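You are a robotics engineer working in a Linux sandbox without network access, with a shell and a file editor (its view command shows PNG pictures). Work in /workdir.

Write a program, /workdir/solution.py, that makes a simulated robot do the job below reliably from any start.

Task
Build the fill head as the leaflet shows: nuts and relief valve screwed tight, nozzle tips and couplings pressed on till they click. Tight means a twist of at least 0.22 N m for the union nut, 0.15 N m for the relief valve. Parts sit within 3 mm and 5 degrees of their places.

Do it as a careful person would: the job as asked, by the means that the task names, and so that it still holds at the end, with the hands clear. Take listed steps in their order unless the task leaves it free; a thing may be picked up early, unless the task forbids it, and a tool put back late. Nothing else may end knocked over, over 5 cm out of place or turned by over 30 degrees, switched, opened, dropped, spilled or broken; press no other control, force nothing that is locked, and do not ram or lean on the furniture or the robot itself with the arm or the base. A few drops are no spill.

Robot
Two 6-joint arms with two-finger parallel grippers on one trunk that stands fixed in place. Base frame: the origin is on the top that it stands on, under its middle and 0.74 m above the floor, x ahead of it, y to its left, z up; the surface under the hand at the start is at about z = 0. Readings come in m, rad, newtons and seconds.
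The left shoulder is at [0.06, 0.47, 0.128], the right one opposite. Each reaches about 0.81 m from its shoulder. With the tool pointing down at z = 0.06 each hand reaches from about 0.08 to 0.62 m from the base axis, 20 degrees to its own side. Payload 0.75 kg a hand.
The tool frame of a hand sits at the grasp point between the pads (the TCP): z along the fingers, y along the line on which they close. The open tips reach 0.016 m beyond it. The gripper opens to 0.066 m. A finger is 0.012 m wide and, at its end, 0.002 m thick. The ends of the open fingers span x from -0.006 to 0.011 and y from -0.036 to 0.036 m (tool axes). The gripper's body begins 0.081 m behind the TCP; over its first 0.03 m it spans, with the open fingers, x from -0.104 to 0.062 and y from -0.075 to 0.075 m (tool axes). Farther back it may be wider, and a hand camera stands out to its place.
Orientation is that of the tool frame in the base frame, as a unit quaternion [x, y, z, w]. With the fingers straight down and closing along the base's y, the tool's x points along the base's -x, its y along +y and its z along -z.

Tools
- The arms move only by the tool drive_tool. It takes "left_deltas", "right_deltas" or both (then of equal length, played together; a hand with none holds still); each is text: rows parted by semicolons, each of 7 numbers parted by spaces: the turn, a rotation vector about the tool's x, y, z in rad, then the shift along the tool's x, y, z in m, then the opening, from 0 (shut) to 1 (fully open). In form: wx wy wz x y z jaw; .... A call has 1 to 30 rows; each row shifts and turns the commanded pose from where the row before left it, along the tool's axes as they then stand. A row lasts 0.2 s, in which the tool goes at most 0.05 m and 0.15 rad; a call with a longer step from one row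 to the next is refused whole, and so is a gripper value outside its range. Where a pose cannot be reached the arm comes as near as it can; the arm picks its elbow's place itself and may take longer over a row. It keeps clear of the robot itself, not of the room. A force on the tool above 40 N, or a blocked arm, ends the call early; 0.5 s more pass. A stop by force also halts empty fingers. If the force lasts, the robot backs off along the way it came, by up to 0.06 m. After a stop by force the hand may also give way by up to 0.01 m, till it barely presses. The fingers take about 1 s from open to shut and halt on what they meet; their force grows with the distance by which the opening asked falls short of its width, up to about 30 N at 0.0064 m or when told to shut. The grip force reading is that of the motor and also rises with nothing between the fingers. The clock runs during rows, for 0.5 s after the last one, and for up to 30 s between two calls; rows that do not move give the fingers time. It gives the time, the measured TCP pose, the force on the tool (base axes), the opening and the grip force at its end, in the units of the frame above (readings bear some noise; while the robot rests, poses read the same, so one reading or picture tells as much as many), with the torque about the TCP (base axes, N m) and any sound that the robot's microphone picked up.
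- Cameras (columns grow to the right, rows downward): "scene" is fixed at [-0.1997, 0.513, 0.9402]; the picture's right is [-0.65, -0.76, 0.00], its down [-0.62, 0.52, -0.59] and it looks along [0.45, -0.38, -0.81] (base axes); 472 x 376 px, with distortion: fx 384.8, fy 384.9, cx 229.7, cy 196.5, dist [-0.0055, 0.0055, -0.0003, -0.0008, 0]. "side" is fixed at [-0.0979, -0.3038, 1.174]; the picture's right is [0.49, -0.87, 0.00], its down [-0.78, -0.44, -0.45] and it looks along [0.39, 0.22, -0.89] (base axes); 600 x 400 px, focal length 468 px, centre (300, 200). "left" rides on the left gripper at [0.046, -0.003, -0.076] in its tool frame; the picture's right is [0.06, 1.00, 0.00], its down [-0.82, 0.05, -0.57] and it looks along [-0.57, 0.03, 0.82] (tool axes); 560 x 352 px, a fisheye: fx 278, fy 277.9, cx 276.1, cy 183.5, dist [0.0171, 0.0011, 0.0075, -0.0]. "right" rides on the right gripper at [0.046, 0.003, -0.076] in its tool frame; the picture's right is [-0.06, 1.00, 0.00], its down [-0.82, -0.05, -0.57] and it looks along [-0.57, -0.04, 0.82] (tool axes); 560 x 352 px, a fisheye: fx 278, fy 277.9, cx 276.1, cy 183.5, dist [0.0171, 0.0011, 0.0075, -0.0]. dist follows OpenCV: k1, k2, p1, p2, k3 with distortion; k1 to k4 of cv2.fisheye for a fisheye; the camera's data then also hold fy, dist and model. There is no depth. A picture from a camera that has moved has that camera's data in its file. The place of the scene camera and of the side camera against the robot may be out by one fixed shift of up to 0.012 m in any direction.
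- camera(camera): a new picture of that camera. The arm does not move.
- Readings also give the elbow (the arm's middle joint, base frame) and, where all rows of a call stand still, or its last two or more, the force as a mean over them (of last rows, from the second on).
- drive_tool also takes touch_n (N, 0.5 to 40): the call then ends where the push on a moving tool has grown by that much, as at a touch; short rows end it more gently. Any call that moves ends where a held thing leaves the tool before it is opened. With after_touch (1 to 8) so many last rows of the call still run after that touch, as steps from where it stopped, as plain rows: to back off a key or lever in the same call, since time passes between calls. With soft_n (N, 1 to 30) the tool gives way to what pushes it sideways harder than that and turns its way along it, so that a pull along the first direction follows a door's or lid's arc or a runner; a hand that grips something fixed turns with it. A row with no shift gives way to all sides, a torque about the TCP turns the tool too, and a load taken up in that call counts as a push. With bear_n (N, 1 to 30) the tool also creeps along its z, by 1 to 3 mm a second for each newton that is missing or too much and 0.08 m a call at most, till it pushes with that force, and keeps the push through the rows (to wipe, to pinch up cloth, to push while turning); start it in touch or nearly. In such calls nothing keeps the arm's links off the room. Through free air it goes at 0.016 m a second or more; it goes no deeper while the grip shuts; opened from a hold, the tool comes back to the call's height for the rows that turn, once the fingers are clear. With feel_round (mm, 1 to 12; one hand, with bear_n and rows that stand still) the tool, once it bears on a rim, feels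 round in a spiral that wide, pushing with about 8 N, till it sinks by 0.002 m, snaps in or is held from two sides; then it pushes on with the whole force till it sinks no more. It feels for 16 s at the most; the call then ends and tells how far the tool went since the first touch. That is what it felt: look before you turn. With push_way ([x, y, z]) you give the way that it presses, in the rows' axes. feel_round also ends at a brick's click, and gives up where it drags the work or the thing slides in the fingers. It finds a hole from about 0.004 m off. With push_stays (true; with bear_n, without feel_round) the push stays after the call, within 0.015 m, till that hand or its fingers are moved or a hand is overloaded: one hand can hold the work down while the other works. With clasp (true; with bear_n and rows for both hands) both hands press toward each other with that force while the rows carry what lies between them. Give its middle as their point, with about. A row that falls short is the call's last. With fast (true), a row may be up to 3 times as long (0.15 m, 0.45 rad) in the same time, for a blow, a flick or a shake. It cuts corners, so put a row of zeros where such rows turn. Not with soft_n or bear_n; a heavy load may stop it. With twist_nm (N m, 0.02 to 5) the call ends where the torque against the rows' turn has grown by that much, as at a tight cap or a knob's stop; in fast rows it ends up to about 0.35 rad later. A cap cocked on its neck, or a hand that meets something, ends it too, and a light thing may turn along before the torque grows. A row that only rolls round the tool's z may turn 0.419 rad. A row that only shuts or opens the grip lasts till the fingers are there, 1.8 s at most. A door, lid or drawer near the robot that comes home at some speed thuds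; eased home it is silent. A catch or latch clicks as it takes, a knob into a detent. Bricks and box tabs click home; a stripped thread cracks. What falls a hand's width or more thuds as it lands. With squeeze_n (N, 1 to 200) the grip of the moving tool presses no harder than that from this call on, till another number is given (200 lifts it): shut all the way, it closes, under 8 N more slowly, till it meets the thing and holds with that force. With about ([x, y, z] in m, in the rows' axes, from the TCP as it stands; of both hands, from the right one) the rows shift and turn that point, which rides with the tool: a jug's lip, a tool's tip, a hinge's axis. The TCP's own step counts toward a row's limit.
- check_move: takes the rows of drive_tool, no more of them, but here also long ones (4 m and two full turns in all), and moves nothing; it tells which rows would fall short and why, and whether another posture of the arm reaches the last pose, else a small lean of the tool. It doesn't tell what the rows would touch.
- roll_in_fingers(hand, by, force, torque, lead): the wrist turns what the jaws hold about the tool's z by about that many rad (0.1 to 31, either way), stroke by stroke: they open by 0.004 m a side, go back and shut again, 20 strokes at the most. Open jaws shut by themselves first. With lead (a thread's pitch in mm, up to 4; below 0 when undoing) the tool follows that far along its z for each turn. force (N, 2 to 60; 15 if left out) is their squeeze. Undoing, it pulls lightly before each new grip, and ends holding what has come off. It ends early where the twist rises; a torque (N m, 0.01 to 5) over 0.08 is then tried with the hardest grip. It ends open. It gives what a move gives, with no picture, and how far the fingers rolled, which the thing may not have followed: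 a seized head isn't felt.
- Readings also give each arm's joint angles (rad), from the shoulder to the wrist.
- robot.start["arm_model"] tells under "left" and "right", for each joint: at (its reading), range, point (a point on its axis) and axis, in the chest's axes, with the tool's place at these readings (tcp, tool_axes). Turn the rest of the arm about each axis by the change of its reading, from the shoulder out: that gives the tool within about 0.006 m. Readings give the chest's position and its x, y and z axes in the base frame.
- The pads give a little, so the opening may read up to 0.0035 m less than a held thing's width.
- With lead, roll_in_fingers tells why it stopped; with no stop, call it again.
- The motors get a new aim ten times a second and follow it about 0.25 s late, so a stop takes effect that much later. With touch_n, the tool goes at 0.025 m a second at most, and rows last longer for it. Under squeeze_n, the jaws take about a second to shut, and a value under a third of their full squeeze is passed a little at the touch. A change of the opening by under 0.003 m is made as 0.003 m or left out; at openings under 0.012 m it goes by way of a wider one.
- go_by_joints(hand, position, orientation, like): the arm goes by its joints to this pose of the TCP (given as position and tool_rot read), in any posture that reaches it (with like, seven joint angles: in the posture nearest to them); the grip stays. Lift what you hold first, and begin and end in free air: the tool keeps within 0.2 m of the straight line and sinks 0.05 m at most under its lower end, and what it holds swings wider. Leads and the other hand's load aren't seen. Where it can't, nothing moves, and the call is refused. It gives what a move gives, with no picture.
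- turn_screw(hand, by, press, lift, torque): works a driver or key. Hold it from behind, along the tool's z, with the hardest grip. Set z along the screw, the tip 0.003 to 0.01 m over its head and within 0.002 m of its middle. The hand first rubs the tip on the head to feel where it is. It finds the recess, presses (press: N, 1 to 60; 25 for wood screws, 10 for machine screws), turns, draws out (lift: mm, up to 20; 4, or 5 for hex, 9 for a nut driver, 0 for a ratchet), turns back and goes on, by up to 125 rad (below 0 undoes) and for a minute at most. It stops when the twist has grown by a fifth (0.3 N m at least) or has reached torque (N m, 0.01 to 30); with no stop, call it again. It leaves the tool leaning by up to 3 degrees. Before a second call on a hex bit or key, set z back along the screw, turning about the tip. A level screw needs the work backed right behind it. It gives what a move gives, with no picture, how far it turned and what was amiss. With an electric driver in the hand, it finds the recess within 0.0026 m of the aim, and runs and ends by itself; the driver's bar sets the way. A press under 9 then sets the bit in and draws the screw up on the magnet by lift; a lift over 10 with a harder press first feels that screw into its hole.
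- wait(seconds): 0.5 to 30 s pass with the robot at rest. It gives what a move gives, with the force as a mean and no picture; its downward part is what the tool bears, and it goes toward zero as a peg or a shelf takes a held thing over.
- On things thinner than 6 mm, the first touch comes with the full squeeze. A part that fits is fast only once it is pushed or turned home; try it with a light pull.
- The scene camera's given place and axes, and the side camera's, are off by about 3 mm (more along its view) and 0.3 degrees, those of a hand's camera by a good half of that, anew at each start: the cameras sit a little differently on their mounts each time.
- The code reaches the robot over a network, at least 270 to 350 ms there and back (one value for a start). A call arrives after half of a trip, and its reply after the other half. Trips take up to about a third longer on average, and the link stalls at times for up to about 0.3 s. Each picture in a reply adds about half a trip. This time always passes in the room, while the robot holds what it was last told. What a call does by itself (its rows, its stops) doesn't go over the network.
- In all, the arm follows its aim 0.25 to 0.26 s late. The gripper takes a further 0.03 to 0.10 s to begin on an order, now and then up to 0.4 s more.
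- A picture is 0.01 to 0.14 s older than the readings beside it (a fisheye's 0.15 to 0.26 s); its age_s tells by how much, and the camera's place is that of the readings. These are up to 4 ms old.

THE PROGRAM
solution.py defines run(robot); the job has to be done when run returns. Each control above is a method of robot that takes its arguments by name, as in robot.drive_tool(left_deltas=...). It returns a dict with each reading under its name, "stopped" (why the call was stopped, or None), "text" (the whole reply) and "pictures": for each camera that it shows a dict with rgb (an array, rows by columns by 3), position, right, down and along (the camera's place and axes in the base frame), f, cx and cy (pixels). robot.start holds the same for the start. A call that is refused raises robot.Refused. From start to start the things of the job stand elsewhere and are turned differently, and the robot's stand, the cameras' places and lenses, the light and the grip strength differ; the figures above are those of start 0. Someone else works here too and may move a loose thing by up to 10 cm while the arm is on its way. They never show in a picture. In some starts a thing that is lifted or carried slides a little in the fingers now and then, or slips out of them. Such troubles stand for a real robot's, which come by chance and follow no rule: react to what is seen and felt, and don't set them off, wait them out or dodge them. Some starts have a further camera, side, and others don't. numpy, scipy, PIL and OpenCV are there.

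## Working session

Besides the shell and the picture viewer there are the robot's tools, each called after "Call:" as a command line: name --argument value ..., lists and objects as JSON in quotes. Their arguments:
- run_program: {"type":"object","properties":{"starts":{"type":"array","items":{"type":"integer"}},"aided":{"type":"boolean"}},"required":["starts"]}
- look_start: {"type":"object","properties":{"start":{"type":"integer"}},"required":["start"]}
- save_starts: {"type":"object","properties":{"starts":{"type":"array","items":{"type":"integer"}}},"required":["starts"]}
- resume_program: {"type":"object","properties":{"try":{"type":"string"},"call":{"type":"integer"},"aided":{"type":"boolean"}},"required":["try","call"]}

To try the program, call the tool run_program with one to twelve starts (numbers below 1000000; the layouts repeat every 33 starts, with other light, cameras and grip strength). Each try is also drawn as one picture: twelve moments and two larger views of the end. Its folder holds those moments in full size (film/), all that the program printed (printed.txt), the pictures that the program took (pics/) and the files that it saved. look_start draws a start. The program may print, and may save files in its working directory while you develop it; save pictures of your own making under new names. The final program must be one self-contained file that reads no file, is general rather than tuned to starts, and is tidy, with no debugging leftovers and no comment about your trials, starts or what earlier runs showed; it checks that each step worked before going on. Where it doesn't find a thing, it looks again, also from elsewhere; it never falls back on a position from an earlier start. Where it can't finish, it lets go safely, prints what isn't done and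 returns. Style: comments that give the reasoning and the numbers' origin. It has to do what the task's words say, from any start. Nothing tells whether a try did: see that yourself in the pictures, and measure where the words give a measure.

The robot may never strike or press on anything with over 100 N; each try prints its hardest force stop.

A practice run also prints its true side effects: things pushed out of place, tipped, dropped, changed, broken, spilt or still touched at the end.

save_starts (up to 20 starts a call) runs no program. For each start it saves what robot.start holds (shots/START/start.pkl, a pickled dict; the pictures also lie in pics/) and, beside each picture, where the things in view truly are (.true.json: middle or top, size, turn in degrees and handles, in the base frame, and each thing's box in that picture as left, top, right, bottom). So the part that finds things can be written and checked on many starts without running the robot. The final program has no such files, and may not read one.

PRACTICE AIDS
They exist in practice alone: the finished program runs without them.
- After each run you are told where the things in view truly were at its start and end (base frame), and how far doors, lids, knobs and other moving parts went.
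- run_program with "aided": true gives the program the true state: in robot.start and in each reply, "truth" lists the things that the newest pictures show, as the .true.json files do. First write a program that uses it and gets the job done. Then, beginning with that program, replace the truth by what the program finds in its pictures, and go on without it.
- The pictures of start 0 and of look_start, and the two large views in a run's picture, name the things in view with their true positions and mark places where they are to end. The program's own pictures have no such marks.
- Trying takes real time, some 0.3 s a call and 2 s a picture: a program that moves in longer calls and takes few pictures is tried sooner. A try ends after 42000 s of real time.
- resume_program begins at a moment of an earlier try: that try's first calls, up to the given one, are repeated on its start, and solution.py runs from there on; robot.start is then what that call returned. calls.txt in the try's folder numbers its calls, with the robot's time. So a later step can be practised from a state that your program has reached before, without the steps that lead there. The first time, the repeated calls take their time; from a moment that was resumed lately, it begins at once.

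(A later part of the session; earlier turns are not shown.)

```bash
cd /workdir; cat src/30_camera.py src/35_plan.py
```

```text
# --------------------------------------------------------------------------
# Hand camera pictures, and fitting a model's edges to them.
# --------------------------------------------------------------------------

# Corners of the finger on the tool's +y side, y counted from the pad at the tip.
FINGER = MM * np.array([[-1.5, 0, 15.7], [8.7, 0, 15.7], [-24.4, 6.2, -48.6], [17.7, 22.4, -30.3],
                        [-1.5, 2, 15.7], [8.7, 2, 15.7], [-19, 23, -30], [17.7, 4.5, -30.3],
                        [-27, 28, -49], [29, 28, -48], [29, 6.2, -48], [-19, 30, -73], [-19, 7, -73],
                        [20, 30, -73], [20, 7, -73]])
FULL_OPENING = 66.1 * MM


def finger_corners(width, side):
    return (FINGER + width / 2 * Y) * [1, side, 1]


def finger_edges(width):
    """The edges near the fingers' ends that the hand camera sees against the room."""
    found = []
    for side in (1, -1):
        far_tip, near_tip, inner, outer = finger_corners(width, side)[:4]
        found += [line_edge(far_tip, (far_tip + inner) / 2, -side * Y, DARK, 2 * MM),
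                  line_edge(far_tip, near_tip, -side * Y, DARK, 1.5 * MM),
                  line_edge(near_tip, 0.3 * near_tip + 0.7 * outer, Z, DARK, 2.5 * MM)]
    return np.vstack(found)


def picture_pose(picture):
    u, _, v = np.linalg.svd(np.array([picture["right"], picture["down"], picture["along"]], float).T)
    return frame(u @ v, picture["position"])


def sample(image, uv):
    flat = uv.astype(np.float32).reshape(len(uv), -1, 2)
    values = cv2.remap(image, flat, None, cv2.INTER_LINEAR, borderMode=cv2.BORDER_REPLICATE)
    return values.reshape(uv.shape[:-1] + image.shape[2:])


class View:
    """One fisheye picture. pose is the camera's in the room, mount its pose in the tool."""

    def __init__(self, picture, pose, mount, width, table_tint):
        self.rgb = picture["rgb"].astype(np.float32)
        self.focal = np.array([picture["f"], picture.get("fy", picture["f"])])
        self.centre = np.array([picture["cx"], picture["cy"]])
        self.bend = np.r_[np.asarray(picture["dist"])[::-1], 1.0]
        self.pose, self.mount, self.table_tint = pose, mount, table_tint
        rows, columns = self.rgb.shape[:2]
        # The lens leaves the corners black, and an edge needs some pixels on both sides.
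        self.lit = np.zeros((rows, columns), np.uint8)
        self.lit[4:-4, 4:-4] = 1
        v, u = np.mgrid[:rows, :columns]
        self.lit[np.hypot(u - columns / 2, v - rows / 2) > 0.53 * columns] = 0
        self.free = self.lit.copy()
        for side in (1, -1):
            self.blank(self.cover([apply(pose @ invert(mount), finger_corners(width, side))]))

    def cover(self, pieces):
        """The pixels that these convex bodies, each given by corners in the room, cover."""
        mask = np.zeros_like(self.lit)
        for corners in pieces:
            if len(corners) < 20:       # the lens bends long edges
                s = np.linspace(0, 0.5, 5)[:, None, None, None]
                corners = (corners[:, None] * s + corners * (1 - s)).reshape(-1, 3)
            cv2.fillConvexPoly(mask, cv2.convexHull(np.round(8 * self.pixels(corners)).astype(np.int32)), 1, shift=3)
        return mask

    def blank(self, mask, margin=2):
        self.free[cv2.dilate(mask, np.ones((2 * margin + 1,) * 2, np.uint8)) > 0] = 0

    def tint(self):
        """How much greener than red, and than blue, each pixel is, whatever its brightness."""
        level = np.log(cv2.GaussianBlur(self.rgb, (0, 0), 0.7) + 8)
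        return level[..., 1:2] - level[..., ::2]

    def foreign(self):
        """0 where a pixel has the table's green, 1 where it is grey or of another colour."""
        return np.clip(((self.table_tint - self.tint()) / [0.2, 0.3]).max(-1), 0, 1)

    def project(self, points):
        r = np.hypot(points[..., 0], points[..., 1]) + 1e-12
        theta = np.minimum(np.arctan2(r, points[..., 2]), 1.7)
        return points[..., :2] * (theta * np.polyval(self.bend, theta ** 2) / r)[..., None] * self.focal + self.centre

    def pixels(self, points):
        """Where points of the room show in the picture."""
        return self.project(apply(invert(self.pose), points))

    def shows(self, uv, mask=None):
        mask = self.free if mask is None else mask
        u, v = np.moveaxis(np.clip(np.round(uv), 0, np.array(mask.shape[::-1]) - 1).astype(int), -1, 0)
        return mask[v, u] > 0


class Fit:
    """The pose of a model that best explains the picture, given a guess and its spread.

    guess is the model's pose in the camera, covariance that of a twist in the model's axes,
    and edges_from(eye) lists the edges to be seen from a point given in those axes.
    """

    NOISE = 3.0      # grey levels a pixel: a weaker step may be the grain of the picture

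    def __init__(self, view, guess, covariance, edges_from, mask=None):
        self.view, self.guess, self.edges_from, self.mask = view, guess, edges_from, mask
        self.prior = np.linalg.inv(covariance)
        self.twist, self.covariance, self.pose = np.zeros(6), covariance, guess
        self.matched, self.share, self.quality, self.merit = 0, 0.0, 0.0, -np.inf
        edges, uv, normals, slopes = self.in_view(guess)
        self.count = len(edges)
        if len(edges) < 8:
            return
        doubt = np.sqrt(np.percentile(np.einsum("ni,ij,nj->n", slopes, covariance, slopes), 80))
        if doubt < 1.5:
            self.refine(np.zeros(6), (4, 3, 2))
            return
        for start in self.starts(edges, normals, covariance, doubt):
            self.refine(start, (np.clip(doubt, 4, 12), np.clip(doubt / 2, 3, 6), 3, 2, 2))

    def in_view(self, pose):
        """The visible edge samples, their pixels and normals, and how a twist moves them."""
        edges = self.edges_from(invert(pose)[:3, 3])
        uv = self.view.project(apply(pose, edges[:, :3]))
        seen = self.view.shows(uv, self.mask)
        edges, uv = edges[seen], uv[seen]
        points = edges[:, :3]
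        flow = (self.view.project(apply(pose, points[:, None] + 1e-5 * np.eye(3))) - uv[:, None]) / 1e-5
        normals = unit(np.einsum("ni,nij->nj", edges[:, 3:6], flow))[:, ::-1] * [1, -1]
        shift = np.einsum("nij,nj->ni", flow, normals)
        side = np.where((shift * edges[:, 6:9]).sum(1, keepdims=True) < 0, -1, 1)
        return edges, uv, normals * side, np.c_[np.cross(points, shift), shift] * side

    @staticmethod
    def strength(change, colour):
        """How strongly a change of colour (inner minus outer side) is of the wanted kind."""
        return np.where(colour.any(-1), (change * colour).sum(-1), np.maximum(norm(change) / 1.7, change @ NOT_GREEN))

    def starts(self, edges, normals, covariance, doubt, tries=1500):
        """The few best of many poses drawn from the spread, judged on a blurred picture."""
        blur = float(np.clip(doubt / 4, 1, 5))
        image = cv2.GaussianBlur(self.view.rgb, (0, 0), blur)
        every = slice(None, None, max(1, len(edges) // 70))
        edges, normals = edges[every], normals[every]
        twists = np.random.default_rng(0).normal(0, 1.2, (tries, 6)) @ np.linalg.cholesky(covariance).T
        turns = Rotation.from_rotvec(twists[:, :3]).as_matrix()
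        uv = self.view.project(apply(self.guess, edges[:, :3] @ turns.transpose(0, 2, 1) + twists[:, None, 3:]))
        step = self.strength(sample(image, uv - blur * normals) - sample(image, uv + blur * normals), edges[:, 9:])
        score = np.where(self.view.shows(uv, self.mask), np.tanh(step / 25), 0.2).sum(1)
        return [np.zeros(6)] + list(twists[np.argsort(-score)[:4]])

    def search(self, uv, normals, colour, reach):
        """The offset along each normal of the best edge within reach, and its strength."""
        s = np.arange(-round(reach) - 1, round(reach) + 1.1, 0.5)
        line = uv[:, None] + normals[:, None] * s[:, None]
        across = normals[:, None, ::-1] * [1, -1]
        values = sum(sample(self.view.rgb, line + k * across) for k in (-1, 0, 1)) / 3
        change = cv2.GaussianBlur(values[:, :-2] - values[:, 2:], (5, 1), 1.0)
        step, s, k = self.strength(change, colour[:, None]), s[1:-1], np.arange(len(uv))
        peak = (step[:, 1:-1] >= step[:, :-2]) & (step[:, 1:-1] > step[:, 2:])
        merit = np.sqrt(np.maximum(step[:, 1:-1], 0)) * peak * np.exp(-0.5 * (s[1:-1] / reach) ** 2)
        i = merit.argmax(1) + 1
        before, top, after = step[k, i - 1], step[k, i], step[k, i + 1]
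        fine = np.clip(0.5 * (before - after) / np.minimum(before - 2 * top + after, -1e-6), -1, 1)
        return s[i] + 0.5 * fine, top * peak[k, i - 1]

    def refine(self, twist, reaches):
        pose = self.guess @ from_twist(twist)
        for reach in reaches:
            edges, uv, normals, slopes = self.in_view(pose)
            if len(edges) < 8:
                return
            offset, step = self.search(uv, normals, edges[:, 9:], reach)
            # Samples scatter by 0.3 pixel, and neighbours share their errors.
            trust = np.clip(step / self.NOISE - 1, 0, 1) / (0.3 ** 2 * (1 + len(edges) / 25))
            move = np.zeros(6)
            for softness in np.geomspace(reach, max(0.9, reach / 4), 5):
                weight = trust / (1 + ((offset - slopes @ move) / softness) ** 2) ** 2
                information = slopes.T @ (slopes * weight[:, None]) + self.prior
                move = np.linalg.solve(information, slopes.T @ (weight * offset) - self.prior @ twist)
            pose = pose @ from_twist(move)
            twist = to_twist(invert(self.guess) @ pose)
        miss = offset - slopes @ move
        quality = np.tanh(step / (3 * self.NOISE)) * np.exp(-0.5 * (miss / 0.7) ** 2)
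        merit = (quality - 0.25).sum() - 0.5 * twist @ self.prior @ twist
        if merit > self.merit:
            good = (abs(miss) < 1) & (step > 1.5 * self.NOISE)
            self.merit, self.matched, self.share, self.quality = merit, good.sum(), good.mean(), quality.mean()
            self.twist, self.pose, self.covariance = twist, pose, np.linalg.inv(information)

    def correct(self, covariance, sensitivity=np.eye(6)):
        """The change and the new covariance of a state that had this share in the guess and its spread."""
        gain = covariance @ sensitivity.T @ self.prior
        return gain @ self.twist, covariance - gain @ (np.linalg.inv(self.prior) - self.covariance) @ gain.T

    def surprise(self):
        """How many standard deviations the pose found lies from the guess."""
        return np.sqrt(self.twist @ self.prior @ self.twist)


# --------------------------------------------------------------------------
# Finding things: the pictures are laid over each other in a plan of the table.
# --------------------------------------------------------------------------

class Plan:
    """The table from above, at the height of the parts' middles, averaged over the views."""

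    STEP, HEIGHT = 2 * MM, 14 * MM

    def __init__(self, views, known, low=(-0.08, -0.74), high=(0.72, 0.64)):
        self.low = np.array(low)
        x, y = np.meshgrid(*(np.arange(a, b, self.STEP) for a, b in zip(low, high)), indexing="ij")
        self.points = np.stack([x, y, 0 * x + self.HEIGHT], -1)
        total = np.zeros(x.shape + (5,))
        for view in views:
            hidden = view.cover([piece for body in known for piece in body.pieces()])
            uv = view.pixels(self.points)
            # Views from straight above have the least parallax.
            weight = unit(view.pose[:3, 3] - self.points)[..., 2] ** 6 * view.shows(uv, view.free > hidden)
            layers = np.dstack([view.rgb, view.foreign(), np.ones(hidden.shape)]).astype(np.float32)
            total += weight[..., None] * np.dstack([sample(layers[..., :4], uv), np.ones(x.shape)])
        self.seen = total[..., 4] > 0.03
        mean = total / (total[..., 4:] + 1e-6)
        self.rgb, foreign = mean[..., :3], mean[..., 3]
        # Glare pales the table; what is not table stands out from that.
        glare = cv2.medianBlur(np.uint8(255 * np.minimum(foreign, 0.6) * self.seen), 51) / 255
        self.taken = self.seen & (foreign > 0.55 + 0.4 * glare)

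    def cells(self, points):
        return np.clip(np.round((points[..., :2] - self.low) / self.STEP), 0, np.array(self.seen.shape) - 1).astype(np.int32)

    def relief(self, bodies):
        """The height of the highest of these bodies over each cell."""
        heights = np.zeros(self.seen.shape, np.float32)
        for piece in sorted((piece for body in bodies for piece in body.pieces()), key=lambda piece: piece[:, 2].max()):
            cv2.fillConvexPoly(heights, cv2.convexHull(self.cells(piece[:, :2])[:, ::-1].copy()), float(piece[:, 2].max()))
        return heights

    def blobs(self, least):
        """The masks of the things in the plan, less their parts that are narrower than least."""
        holes, _ = label(~self.taken)
        solid = self.taken | (np.bincount(holes.ravel())[holes] * self.STEP ** 2 < 900 * MM ** 2)
        disc = cv2.getStructuringElement(cv2.MORPH_ELLIPSE, (round(least / self.STEP) | 1,) * 2)
        labels, count = label(cv2.morphologyEx(np.uint8(solid), cv2.MORPH_OPEN, disc, borderValue=0))
        return [blob for k in range(count) if (blob := labels == k + 1).sum() * self.STEP ** 2 > 130 * MM ** 2]

    def strike(self, pose, length, width):
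        """Leave a rectangle out of the further search."""
        inside = (abs(apply(invert(pose), self.points)[..., :2]) < np.array([length, width]) / 2 + self.STEP).all(-1)
        self.seen[inside] = self.taken[inside] = False

    def rectangle(self, blob):
        """The pose (x along its length) and the sides of the least rectangle round a blob."""
        corners = cv2.boxPoints(cv2.minAreaRect(np.float32(self.points[blob][:, :2])))
        short, long = sorted(corners[[1, 3]] - corners[0], key=norm)
        return frame(rot_z(heading(long)), np.r_[corners.mean(0), 0]), norm(long), norm(short)

    def hue(self, blob):
        """The name of a blob's colour, judged against the table round it."""
        table = np.median(self.rgb[binary_dilation(blob, iterations=12) & self.seen & ~self.taken], 0)
        colour = np.median(self.rgb[binary_erosion(blob)], 0)
        red, _, blue = np.log((colour + 8) / (colour[1] + 8)) - np.log((table + 8) / (table[1] + 8)) - [0.23, 0, 0.13]
        return "blue" if blue - red > 0.45 else "grey" if red - blue < 0.45 else "brass" if red < -0.55 * blue else "orange"

    def apart(self, blob):
        """Whether bare table is seen round most of a blob."""
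        ring = binary_dilation(np.pad(blob, 4), iterations=4) & ~binary_dilation(np.pad(blob, 4))
        return np.pad(self.seen & ~self.taken, 4)[ring].mean() > 0.4

    def guesses(self, blob, kind):
        """The resting poses of this kind of part, with how well each one's outline matches the blob."""
        points = self.points[blob][:, :2]
        centre = points.mean(0)
        cells = tuple(np.clip(np.round((points - centre) / self.STEP).astype(int) + 40, 0, 80).T)
        for rest, yaw in kind.attitudes(24):
            template, offset = silhouette(kind, rest, yaw)
            shared = template[cells].sum()
            yield shared / (template.sum() + len(points) - shared), kind.resting(rest, yaw, centre - offset)


@lru_cache(None)
def silhouette(kind, rest, yaw):
    """A part from above in the plan's cells, centred, and its centre's offset from the part's middle."""
    def draw(middle):
        fine = np.zeros((324, 324), np.float32)
        for piece in Body(kind, kind.resting(rest, yaw, middle)).pieces():
            cv2.fillConvexPoly(fine, cv2.convexHull(np.int32(np.round(piece[:, 1::-1] * 4 / Plan.STEP + 161.5))), 1)
        return fine
    offset = (np.argwhere(draw(np.zeros(2))).mean(0) - 161.5) * Plan.STEP / 4
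    return cv2.resize(draw(-offset), (81, 81), interpolation=cv2.INTER_AREA), offset


def best_views(views, point, count):
    """The views that show this point from nearest and most steeply, the best one first."""
    def worth(view):
        sight = view.pose[:3, 3] - point
        ring = circle_edge(point, 20 * MM, ANY, 8)[:, :3]
        return view.shows(view.pixels(ring)).mean() ** 3 * unit(sight)[2] ** 2 / norm(sight)
    return sorted(views, key=worth, reverse=True)[:count]


def clarity(body, views, others, shift=2.5 * MM):
    """How clearly, from 0 to 1, the views show a body about where it is thought to be. They also correct its pose."""
    middle, covariance, found, expected = body.middle(), body.doubt(shift), 0, 0
    near = [other for other in others if other is not body and other.distance(middle[None])[0] < 0.12]
    for view in best_views(views, middle, 5):
        # Away from the manifold, a picture's own pose is out by a millimetre or so.
        fit = Fit(view, invert(view.pose) @ body.pose, covariance + spread(*[3e-3] * 3, *[1 * MM] * 3),
                  unhidden(body.edges, body.pose, near))
        found, expected = found + fit.quality * fit.count, expected + fit.count
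        if fit.matched >= 10 and fit.share > 0.5:
            twist, covariance = fit.correct(covariance)
            body.pose = body.pose @ from_twist(twist)
    return found / (expected + 20)


def shade_of(part, views):
    """A part's brightness against the rest of the picture, which is mostly table."""
    axis = apply(part.pose, np.linspace(0.1, 0.6, 6)[:, None] * part.shape.length * Z)
    return np.median([sample(view.rgb, view.pixels(axis)).mean(1) / np.median(view.rgb[view.free > 0].mean(1))
                      for view in best_views(views, part.middle(), 5)])


def identify(plan, blob, kinds, views, others):
    """The parts of these kinds, in resting poses, that a blob may be; each with its clarity."""
    hue = plan.hue(blob)
    guesses = sorted(((match, kind, pose) for kind in kinds if kind.hue == hue for match, pose in plan.guesses(blob, kind)),
                     key=lambda guess: -guess[0])
    parts, matches = [], []
    for match, kind, pose in guesses:
        if match < max(0.4, guesses[0][0] - 0.15) or len(parts) == 5:
            break
        if not any(kind is other.shape and pose[:3, 2] @ other.pose[:3, 2] > 0.92 for other in parts):
            parts.append(Part(kind, pose))
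            matches.append(match)
    # A black part's edges are faint on the dark table, but its blob tells: a true one matches by 0.8, a shadow by 0.5.
    return [(clarity(part, views, others) + 0.6 * max(match - 0.6, 0), part) for match, part in zip(matches, parts)]


@lru_cache(None)
def sketches(kind, lying):
    """48 of a part's edge samples, counted from its middle, for eyes in its x-z plane every 15 degrees from its axis."""
    middle = kind.length / 2 * Z
    found = [kind.edges(middle + 0.3 * rot_y(angle) @ Z, lying) for angle in np.linspace(0.02, np.pi - 0.02, 13)]
    return np.float32([moved_edges(frame(at=-middle), edges[np.linspace(0, len(edges) - 1, 48).astype(int)]) for edges in found])


class Rummage:
    """The search for a part that has fallen against or onto other things, so that it has no blob of its own.

    Thousands of poses in which it could rest are judged by their edges; the best are varied and judged again.
    """

    def __init__(self, plan, views, known, flat):
        self.plan, self.views, self.known, self.flat = plan, views, known, flat
        self.relief, self.rng = plan.relief(known), np.random.default_rng(0)
        labels, _ = label(binary_erosion(plan.taken & ~binary_dilation(self.relief > 0, iterations=3)))
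        # What is larger than a heap of parts, or runs out of the plan, is the floor beyond the table.
        small = np.bincount(labels.ravel()) * plan.STEP ** 2 < 0.006
        small[np.r_[labels[1], labels[-2], labels[:, 1], labels[:, -2]]] = False
        spots = binary_dilation(small[labels], iterations=5) | binary_dilation(plan.relief(flat) > 0, iterations=12)
        spots = plan.points[spots & (self.relief < 0.1)]
        tiles = np.floor(spots[:, :2] / 0.08)
        self.tiles = [spots[(tiles == tile).all(1)] for tile in np.unique(tiles, axis=0)]

    def settle(self, kind, rest, draws):
        """The middles and axes of parts, drawn as (x, y, yaw), that have sunk as low as the relief lets them."""
        tipping = 7 * kind.length * np.linspace(-1, 1, 15) if np.sin(rest) > 0.1 else np.zeros(1)
        sine, cosine = np.sin(rest + tipping)[:, None], np.cos(rest + tipping)[:, None]
        radius, height = (kind.rings - [0, kind.length / 2]).T
        way = np.c_[np.cos(draws[:, 2]), np.sin(draws[:, 2])]
        cells = self.plan.cells(draws[:, None, None, :2] + way[:, None, None] * (height * sine + radius * cosine)[..., None])
        levels = (self.relief[cells[..., 0], cells[..., 1]] - height * cosine + radius * sine).max(2)
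        lowest = levels.argmin(1)
        return np.c_[draws[:, :2], levels.min(1)], np.c_[way * sine[lowest], cosine[lowest]]

    def unexplained(self, view):
        """The pixels that show neither a known thing nor the outline of one of the flat ones."""
        mask = view.cover([piece for body in self.known if body not in self.flat for piece in body.pieces()])
        for body in self.flat:
            mask |= cv2.morphologyEx(view.cover(body.pieces()), cv2.MORPH_GRADIENT, np.ones((3, 3), np.uint8))
        return view.free > cv2.dilate(mask, np.ones((7, 7), np.uint8))

    @staticmethod
    def glance(view, mask, edges, middles, axes, blur):
        """How strongly a blurred picture shows the edges of each of these poses."""
        sight = unit(view.pose[:3, 3] - middles)
        across = unit(np.cross(axes, sight))
        turns = np.float32(np.stack([np.cross(across, axes), across, axes], 1))
        edges = edges[np.round(np.arccos((sight * axes).sum(1).clip(-1, 1)) * 12 / np.pi).astype(int)]
        inner, outer = (view.pixels((edges[..., :3] + side * blur * MM * edges[..., 6:9]) @ turns + middles[:, None])
                        for side in (-1, 1))
        image = cv2.GaussianBlur(view.rgb, (0, 0), 0.7 * blur)
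        step = Fit.strength(sample(image, inner) - sample(image, outer), edges[..., 9:])
        return np.where(view.shows(outer, mask), np.tanh(step / 20), 0.15).mean(1)

    def best_in(self, spots, kind, rest):
        lying, views = bool(np.sin(rest) > 0.1), best_views(self.views, spots.mean(0), 3)
        masks, count = [self.unexplained(view) for view in views], 100 + len(spots) * (1 + int(50 * kind.length) * lying)
        draws = np.c_[self.rng.choice(spots, count)[:, :2], self.rng.uniform(-np.pi, np.pi, count)]
        for blur in (3, 2, 1.3, 1):
            middles, axes = self.settle(kind, rest, draws)
            score = np.mean([self.glance(*each, sketches(kind, lying), middles, axes, blur) for each in zip(views, masks)], 0)
            best = np.argsort(-score)[:20]
            draws = np.repeat(draws[best], 30, 0) + self.rng.normal(0, blur * MM, (600, 3)) * [0.7, 0.7, 1.5 / kind.length]
            draws[::4, 2] += np.pi
        return score[best[0]], Part(kind, along(axes[best[0]], middles[best[0]] - axes[best[0]] * kind.length / 2))

    def find(self, kind):
        """The likeliest parts of this kind, each with its clarity."""
        found = [self.best_in(spots, kind, rest) for spots in self.tiles for rest in {0, *kind.rests}]
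        # The best of so many poses looks fair by chance, so it has to be clearer than a part with a blob of its own.
        return [((score + clarity(part, self.views, self.known)) / 2 - 0.1, part)
                for score, part in sorted(found, key=lambda each: -each[0])[:8]]
```

```bash
cd /workdir; rm -rf runs/050*/pics; cat ev.sh; ./ev.sh 050_start54 | head -80; cat x_dev.py; cat off.py; cat t47.py; cat t28.py; df -h . | tail -1
```

```text
#!/bin/bash
# ev.sh RUN [pattern]: events only
grep -E "^(${2:-TROUBLE|DONE|STOCK|WAY|SWING|PUSH|INSPECT|GAUGE})" /workdir/runs/$1/trace.txt | sed -E 's/ +/ /g; s/\[ /[/g' | cut -c1-${W:-150}
STOCK 104 256s cpu 22 mem 264 views 14..47 missing [] rack 1 leaflet 2
WAY removal coupling [253. -248. 12.] ('right', '72/270/0.5', '2.2', array([96., 120.]))
WAY relief valve [400. -254. 12.] r-52(1.5+1.3)
GAUGE relief valve [0.2 -1.1 3.7] ax [0.2 -0.1]
SWING right lean 0 [585. 261. 423.]
GAUGE relief valve [-0.3 0.9 4.5] ax [0.5 -0.9]
GAUGE relief valve [-0.2 0.2 2.7] ax [0.1 0.1]
GAUGE relief valve [0.7 0.7 1.6] ax [-1.5 -0.5]
GAUGE relief valve [0. 0.5 0.1] ax [-0.1 -0.6]
GAUGE relief valve [0.2 0.9 0.3] ax [-0.3 -0.7]
DONE relief valve 172 458s cpu 26 mem 264
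WAY fill tube 4 [380. 214. 66.] r-62(2.9+1.5)
TROUBLE the fill tube 4 isn't seen on its seat < gauge fit bring step assemble
TROUBLE the fill tube 4 isn't seen on its seat < gauge inspect recover assemble run
INSPECT False
STOCK 316 738s cpu 42 mem 274 views 80..115 missing [] rack 1 leaflet 2
WAY fill tube 4 [324. -197. 111.] r0(0.8+0.4)
TROUBLE the fingers didn't close on the fill tube < take bring step assemble run
STOCK 399 931s cpu 51 mem 276 views 117..152 missing [] rack 1 leaflet 2
WAY fill tube 4 [351. 249. 65.] l52(1.6+3.5)
GAUGE fill tube 4 [0.2 -0.2 -1.6] ax [-0.2 -0.3]
DONE fill tube 4 434 986s cpu 53 mem 276
WAY fill tube 3 [322. 284. 65.] l-37(1.0+1.3)
GAUGE fill tube 3 [-0. -0.1 0.3] ax [0. 0.6]
DONE fill tube 3 471 1050s cpu 55 mem 276
WAY fill tube 2 [294. 318. 65.] l-25(0.5+0.5)
GAUGE fill tube 2 [0.3 -0.3 -0.4] ax [0.1 -0.2]
DONE fill tube 2 499 1098s cpu 57 mem 276
WAY fill tube 1 [427. -222. 8.] r-90(1.8+1.7) > l62(3.0+1.7)
WAY fill tube 1 [98. -230. 8.] l62(3.3+1.7)
GAUGE fill tube 1 [1.1 0.8 5.4] ax [-0.1 -0.3]
TROUBLE the fill tube 1 is stuck above its seat < step assemble run run <module>
TROUBLE the fill tube 1 isn't seen on its seat < gauge inspect recover assemble run
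INSPECT False
STOCK 666 1414s cpu 76 mem 277 views 180..215 missing [] rack 1 leaflet 2
WAY fill tube 1 [325. 36. 102.] l-12(1.0+0.5)
TROUBLE the fingers didn't close on the fill tube < take bring step assemble run
STOCK 749 1611s cpu 106 mem 448 views 217..252 missing ['fill tube'] rack 1 leaflet 2
STOCK 823 1807s cpu 140 mem 515 views 217..288 missing [] rack 1 leaflet 2
WAY fill tube 1 [270. -55. 99.] l-25(0.5+0.5)
TROUBLE the fingers didn't close on the fill tube < take bring step assemble run
STOCK 907 2030s cpu 171 mem 515 views 290..325 missing ['fill tube'] rack 1 leaflet 2
STOCK 982 2228s cpu 202 mem 516 views 290..361 missing ['fill tube'] rack 1 leaflet 2
STOCK 1056 2426s cpu 240 mem 618 views 290..397 missing [] rack 1 leaflet 2
WAY fill tube 1 [271. -52. 99.] l-37(0.7+0.6)
TROUBLE the fingers didn't close on the fill tube < take bring step assemble run
STOCK 1140 2651s cpu 271 mem 618 views 399..434 missing ['fill tube'] rack 1 leaflet 2
STOCK 1215 2850s cpu 306 mem 618 views 399..470 missing ['fill tube'] rack 1 leaflet 2
STOCK 1289 3049s cpu 345 mem 654 views 399..506 missing [] rack 1 leaflet 2
WAY fill tube 1 [271. -179. 99.] r-25(0.5+1.2)
TROUBLE the fill tube is not where it was < sight_loose take bring step assemble
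STOCK 1367 3260s cpu 375 mem 654 views 508..543 missing ['fill tube'] rack 1 leaflet 2
STOCK 1441 3458s cpu 409 mem 654 views 508..579 missing ['fill tube'] rack 1 leaflet 2
STOCK 1515 3657s cpu 446 mem 654 views 508..615 missing [] rack 1 leaflet 2
WAY fill tube 1 [270. -49. 99.] r-12(0.5+1.5)
TROUBLE the fingers didn't close on the fill tube < take bring step assemble run
STOCK 1600 3884s cpu 477 mem 654 views 617..652 missing ['fill tube'] rack 1 leaflet 2
STOCK 1675 4078s cpu 509 mem 654 views 617..688 missing ['fill tube'] rack 1 leaflet 2
STOCK 1749 4278s cpu 541 mem 654 views 617..724 missing ['fill tube'] rack 1 leaflet 2
TROUBLE there is no fill tube that a hand can bring < next_leg bring step assemble run
STOCK 1823 4471s cpu 571 mem 654 views 725..760 missing ['fill tube'] rack 1 leaflet 2
STOCK 1897 4664s cpu 604 mem 654 views 725..796 missing ['fill tube'] rack 1 leaflet 2
STOCK 1971 4865s cpu 640 mem 654 views 725..832 missing [] rack 1 leaflet 2
WAY fill tube 1 [272. -51. 99.] l-45(1.0+1.1)
TROUBLE the fingers didn't close on the fill tube < take bring step assemble run
import pickle, time, os, glob, traceback
np.set_printoptions(linewidth=200, suppress=True, precision=1)
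LOG, MOVES, TR = [], [], open('trace.txt', 'w', buffering=1)
def tr(*a): print(*a, file=TR)
def keep(view, arm, tag, **more):
    LOG.append(dict(tag=tag, side=arm.side, file=os.path.abspath('views/%04d.png' % len(LOG)), pose=view.pose, mount=view.mount,
                    width=arm.width, focal=view.focal, centre=view.centre, bend=view.bend, q=arm.q, n=arm.robot.n, tint=getattr(arm, 'table_tint', None),
                    kind=arm.held and arm.held.shape.name, grip=getattr(arm, 'grip', None), fits=[], **more))
    os.makedirs('views', exist_ok=True); cv2.imwrite(LOG[-1]['file'], view.rgb.astype(np.uint8))
    view.entry = LOG[-1]; view.index = len(LOG) - 1
class Proxy:
    def __init__(self, robot, n=0): self.r, self.n, self.start, self.Refused = robot, n, robot.start, robot.Refused
    def __getattr__(self, name):
        f = getattr(self.r, name)
        def call(**k):
            self.n += 1
            return f(**k)
        return call
def checkpoint(cell, tag):
    cell.ck = 1
    names = {id(v): k for k, v in globals().items() if isinstance(v, (type, Turned, Box, Hull)) or type(v).__name__ == 'Kind'}
    class P(pickle.Pickler):
        def persistent_id(self, o): return 'ROBOT' if isinstance(o, Proxy) else names.get(id(o))
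    with open('ck_%04d_%s.pkl' % (cell.robot.n, tag.replace(' ', '_')), 'wb') as f: P(f).dump(cell)
    tr('=== checkpoint', cell.robot.n, tag)
def restore(robot, run, n):
    robot.n = n
    class U(pickle.Unpickler):
        def persistent_load(self, k): return robot if k == 'ROBOT' else globals()[k]
    c = U(open(glob.glob('/workdir/runs/%s/ck_%04d_*' % (run, n))[0], 'rb')).load()
    c.__class__ = globals().get('Job', Fitter)
    if not hasattr(c, 'seats'): c.seats = leaflet_steps()
    for s, new in zip(c.seats, leaflet_steps()): s.__dict__.update({k: v for k, v in new.__dict__.items() if k not in ('part', 'done', 'begun', 'clicked') or k not in s.__dict__})
    for a in c.arms:
        a.jaw_sent = a.jaw
        for k, v in dict(thrust=0, above=None, opening=FULL_OPENING, clicked=False, grip=None, style=Style(0)).items(): a.__dict__.setdefault(k, v)
    c.failures = Counter()
    for k, v in dict(failures=Counter(), rng=np.random.default_rng(0)).items(): c.__dict__.setdefault(k, v)
    for p in c.parts: p.state = p.state.replace('racked', 'loose')
    for s in c.seats: s.done = s.done or bool(s.part and 'ck' not in c.__dict__)
    return c
def dump(cell):
    pickle.dump(dict(log=LOG, manifold=cell.manifold, moves=MOVES), open('log.pkl', 'wb'))
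def extra(r):
    return ' '.join(l for l in r['text'].split('\n') if not l.startswith(('t:', 'left_', 'right_', 'chest', 'left joints', 'right joints')))[:700]
_send = Arm.send
def _logged_send(self, commands, **k):
    q0, c0 = self.q, self.command; ok = None
    try: ok = _send(self, commands, **k)
    finally: _log_move(self, q0, c0, ok)
    return ok
def _log_move(self, q0, c0, ok):
    t = self.tool()[:3, 3]
    MOVES.append(dict(side=self.side, q0=q0, c0=c0, q=self.q, c=self.command, aim=self.aim, d=self.direction, n=self.robot.n, w=self.width, ok=ok))
    tr('  %d %.0fs %s' % (self.robot.n, self.reply['t'], self.side[0]), np.round(t * 1e3).astype(int), 'off', (t - self.tool(self.aim)[:3, 3]) * 1e3, 'w%.1f g%.0f F' % (self.width * 1e3, self.reply[self.side + '_grip_force']), np.round(self.reply.get(self.side + '_mean force', self.reply[self.side + '_force'])).astype(int), 'Mz %.2f' % self.reply[self.side + '_moment'][2], extra(self.reply))
Arm.send = _logged_send
_look = Arm.look
def _logged_look(self):
    v = _look(self); keep(v, self, ''); return v
Arm.look = _logged_look
_fit = Fit.__init__
def _logged_fit(self, view, *a, **k):
    _fit(self, view, *a, **k)
    import sys; who = sys._getframe(1).f_code.co_qualname.replace('.<locals>.<genexpr>', '').split('.')[-1]
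    if hasattr(view, 'entry'):
        view.entry['fits'].append((who, getattr(self, 'samples', None), self.guess, self.pose))
        if Fit.quiet is not None: return Fit.quiet.append(self)
        d = view.pose[:3, :3] @ (self.pose - self.guess)[:3]
        tr('    v%d %s n%d sh%.2f q%.2f' % (view.index, who, self.matched, self.share, self.quality), 'd', d[:, 3] * 1e3, 'ax', np.degrees(d[:, 2]))
Fit.__init__ = _logged_fit
_held = Hands.sight_held
def _logged_held(self, arm, view, *a):
    g = arm.grip.copy(); Fit.quiet = []; _held(self, arm, view, *a); f = Fit.quiet; Fit.quiet = None
    pad = apply(invert(g), PAD)
    tr('    v%d held n%d q%.2f/%.2f' % (view.index, f[0].matched, f[0].quality, f[1].quality), *(['pad', (apply(arm.grip, pad) - PAD) * 1e3, 'lean %.1f' % np.degrees(to_twist(arm.grip @ invert(g))[1])] if (g != arm.grip).any() else []), 'SLID' * int(f[1].quality > f[0].quality + 0.15))
Hands.sight_held = _logged_held; Fit.quiet = None

_gauge = Hands.gauge
def _logged_gauge(self, arm, seat, *a):
    h = _gauge(self, arm, seat, *a); p = seat.part.pose
    tr('GAUGE', seat.name, (p - self.seat_pose(seat))[:3, 3] * 1e3, 'ax', np.degrees(p[:2, 2])); return h
Hands.gauge = _logged_gauge

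def lean_of(h): return '%d' % round(np.degrees(h.style.lean)) + ('/%d/%.1f' % (np.degrees(h.style.skew), h.style.share) if h.style.share else '')
def wrap_method(cls, name, before=None, after=None):
    f = getattr(cls, name)
    def g(self, *a, **k):
        if before: before(self, *a, **k)
        r = f(self, *a, **k)
        if after: after(self, r, *a, **k)
        return r
    setattr(cls, name, g)
import resource
def stamp(c): return '%d %.0fs cpu %.0f mem %d' % (c.robot.n, max(a.reply['t'] for a in c.arms), time.process_time(), resource.getrusage(resource.RUSAGE_SELF).ru_maxrss / 1024)
def show_stock(c, r, views, least):
    tr('STOCK', stamp(c), 'views %d..%d' % (views[0].index, views[-1].index), 'missing', [k.name for k in c.missing()], 'rack', len(c.rack), 'leaflet', len(c.leaflet))
    for p in c.parts:
        if p.state != 'fitted': tr('   part', p.shape.name, np.round(p.middle() * 1e3), 'tilt %.0f shade %.2f' % (np.degrees(np.arccos(p.pose[2, 2].clip(-1, 1))), p.shade))
def show_way(c, way, part, seat):
    tr('WAY', seat.name, np.round(part.middle() * 1e3), 'NONE' if not way else ' > '.join('%s%s(%.1f+%.1f)' % (l.take.arm.side[0], lean_of(l.take), l.take.cost, l.give.cost) for l in way))
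def show_swing(c, s, seat): tr('SWING', s.arm.side, 'lean %.0f' % np.degrees(np.arctan2(s.grip[0, 2], -s.grip[2, 2])), np.degrees([s.first, s.last, s.entry]))
def step_done(c, r, seat):
    tr('DONE', seat.name, stamp(c)); checkpoint(c, seat.name); dump(c)
wrap_method(Job, 'take_stock', after=show_stock)
wrap_method(Job, 'way', after=show_way)
wrap_method(Job, 'removal', after=lambda c, r, p, at: tr('WAY removal', p.shape.name, np.round(p.middle() * 1e3), r and (r.take.arm.side, lean_of(r.take), '%.1f' % r.take.cost, np.round(r.goal.pose[:2, 3] * 1e3))))
wrap_method(Arm, 'allows', after=lambda a, r, path: tr('    ask', r, '%.0f' % (min(map(a.berth, path)) * 1e3)))
wrap_method(Job, 'swing', after=show_swing)
wrap_method(Job, 'step', after=step_done)
wrap_method(Job, 'get_ready', after=lambda c, r: (checkpoint(c, 'survey'), dump(c)))
wrap_method(Job, 'recover', before=lambda c, seat: checkpoint(c, 'trouble'))
wrap_method(Job, 'push', after=lambda c, r, *a: tr('PUSH clicked', a[1].clicked))
wrap_method(Job, 'inspect', after=lambda c, r, *a: tr('INSPECT', r))
wrap_method(Job, 'sink', after=lambda c, r, hold, h, *a: tr('SINK', hold.arm.held.shape.name, '%.1f of %.1f F%.0f' % (c.height(hold) * 1e3, h * 1e3, hold.arm.thrust)))
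JOBS = []
wrap_method(Job, '__init__', after=lambda c, r, robot: JOBS.append(c))
_trouble = Trouble.__init__
def _logged_trouble(self, text):
    import sys; f = sys._getframe(1); names = []
    while f and len(names) < 9:
        if f.f_code.co_name not in ('g', '_logged_send', '_logged_gauge'): names.append(f.f_code.co_name)
        f = f.f_back
    _trouble(self, text); tr('TROUBLE', text, '<', ' '.join(names[:5]))
Trouble.__init__ = _logged_trouble
_run = run
def run(robot):
    try: _run(Proxy(robot))
    finally: dump(JOBS[0])
def resumed(robot, run, n, seats=None, recover=False):
    job = restore(Proxy(robot), run, n); everything = job.seats
    try:
        todo = [job.seats[i] for i in seats] if seats else [s for s in job.seats if not s.done]
        for seat in todo:
            for attempt in range(4):
                try:
                    if attempt or recover: job.recover(seat); recover = False
                    job.step(seat); break
                except Trouble as e: print(seat.name, e)
            else: break
        job.finish()
    finally: dump(job)
# offline: restore a checkpoint without a robot
from dv import *
import lib,glob
class Dummy: n=0
ASKS=[]
def _allows(self,path): ASKS.append(1); return min(map(self.berth,path))>0.004
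Arm.allows=_allows
def load(run,n=None):
    class U(pickle.Unpickler):
        def persistent_load(self,k): return Dummy() if k=='ROBOT' else getattr(lib,k)
        def find_class(self,m,k): return getattr(lib,k) if m in('<run_path>','__main__') else super().find_class(m,k)
    f=sorted(glob.glob('runs/%s/ck_%s*'%(run,'' if n is None else '*'+n if isinstance(n,str) else '%04d'%n)))[-1 if n is None else 0]
    c=U(open(f,'rb')).load(); c.__class__=Job; c.__dict__.setdefault('failures',Counter()); return c
def views(run): return pickle.load(open('runs/%s/log.pkl'%run,'rb'))['log']
def lean_of(h): return '%d' % round(np.degrees(h.style.lean)) + ('/%d/%.1f' % (np.degrees(h.style.skew), h.style.share) if h.style.share else '')
def sh(c,st):
    t=time.time(); o=[]
    for arm in c.arms:
        o.append(arm.side[0]+': '+' '.join('%s(%.1f,az%d)'%(lean_of(h),h.cost,np.degrees(heading(h.tool[:3,2]+1e-3*-h.tool[:3,0]))) for l in sorted(STYLES) if (h:=st.hold(arm,l))))
    print('   ',*o,'%.1fs'%(time.time()-t))
def ws(way): return 'NONE' if not way else ' > '.join('%s%s(%.1f+%.1f)%s'%(l.take.arm.side[0],lean_of(l.take),l.take.cost,l.give.cost,'' if l is way[-1] else '@'+(l.goal.seat.name[-1] if l.goal.seat else '%.2f,%.2f'%tuple(l.goal.pose[:2,3]))) for l in way)
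def dry(c,show=lambda w:True):
    for seat in c.seats:
        if seat.done: continue
        t=time.time(); cand=c.candidates(seat); note=''
        if not cand: print('  ',seat.name,'no candidate'); continue
        for k in range(3):
            p,w=next(((p,w) for p in cand if (w:=c.way(p,seat))),(cand[0],None))
            if w: break
            try: b,leg=c.next_leg(seat)
            except Trouble: break
            note+=' CLEAR %s %s %s;'%(b.shape.name,np.round(b.middle()*1e3),ws([leg])); b.pose=leg.goal.pose
        if not w or note or show(w): print('  ',seat.name,note,np.round(p.middle()*1e3),ws(w),'%.1fs'%(time.time()-t))
        p.pose,p.state,seat.part=c.seat_pose(seat),'fitted',p
# held tubes: firm / slid fits with all edges or with thinned flanks
from off import *
import pickle,os
def fits(e,lying,slid_spread=None):
    v=mkview(e); grip=e['grip']; camera=invert(v.mount); kind=TUBE
    fingers=[Body(h,frame()) for h in hand_hulls(round(e['width']/MM)+2)[:2]]
    carry=carry_over(invert(grip)@frame(at=PAD))
    sp=(0.01*spread(0.012,0.02,0.012,1.2*MM,0.4*MM,1.2*MM), slid_spread if slid_spread is not None else spread(0.01,0.15,0.01,4*MM,0.3*MM,4*MM))
    F=[Fit(v,camera@grip,carry@s@carry.T,unhidden(lambda eye:kind.edges(eye,lying),grip,fingers,0.3*MM),v.lit) for s in sp]
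    g=v.mount@F[1].pose; foot=(invert(grip)@g)[:3,3]*1e3
    return F[0].quality,F[1].quality,foot,F
if __name__=='__main__':
    out=[]
    for run in sorted(sum((glob.glob('runs/%s*'%p) for p in sys.argv[1:]),[])):
        run=run[5:]
        for i,e in enumerate(views(run)):
            if e['kind']=='fill tube' and os.path.exists(e['file']):
                lean=np.degrees(np.arctan2(e['grip'][0,2],-e['grip'][2,2]))
                a,b=fits(e,False),fits(e,True); out.append((run,i,lean,*a[:2],*a[2],*b[:2],*b[2]))
    pickle.dump(out,open('v/held.pkl','wb')); print(len(out))
# stock after the drops
from t27 import *
for spec in sys.argv[1:]:
    run,k=spec.split(':'); c=load(run,'survey'); c.parts=[]; c.rack=[Rack(r.pose) for r in c.rack]; L=views(run); a,b=stocks(run)[int(k)]
    V=[mkview(L[i]) for i in range(a,b+1)]; rec={}; _c=lib.clarity; rum=[]; _f=Rummage.find
    def cl(body,*a,**k): v=_c(body,*a,**k); rec[id(body)]=v; return v
    def fi(s,kind): r=_f(s,kind); rum.extend(r); rec.update({id(p):v for v,p in r}); return r
    lib.clarity=cl; Rummage.find=fi; t=time.time(); c.take_stock(V,.44); lib.clarity=_c; Rummage.find=_f
    print(run,'%.0fs'%(time.time()-t),'missing',[k.name for k in c.missing()]); R=[p for v,p in rum]
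    print('   ',*['%s%.2f%s'%(ps(p),rec[id(p)],'*'*(p in R)) for p in c.parts if p in R or p.shape is TUBE and tilt(p)>9 or rec[id(p)]<.6])
    print('    rejected',*['%s%.2f'%(ps(p),v) for v,p in sorted(rum,key=lambda e:-e[0]) if p not in c.parts][:5],flush=True)
/dev/vda        252G  5.7G   76G   7% /
```

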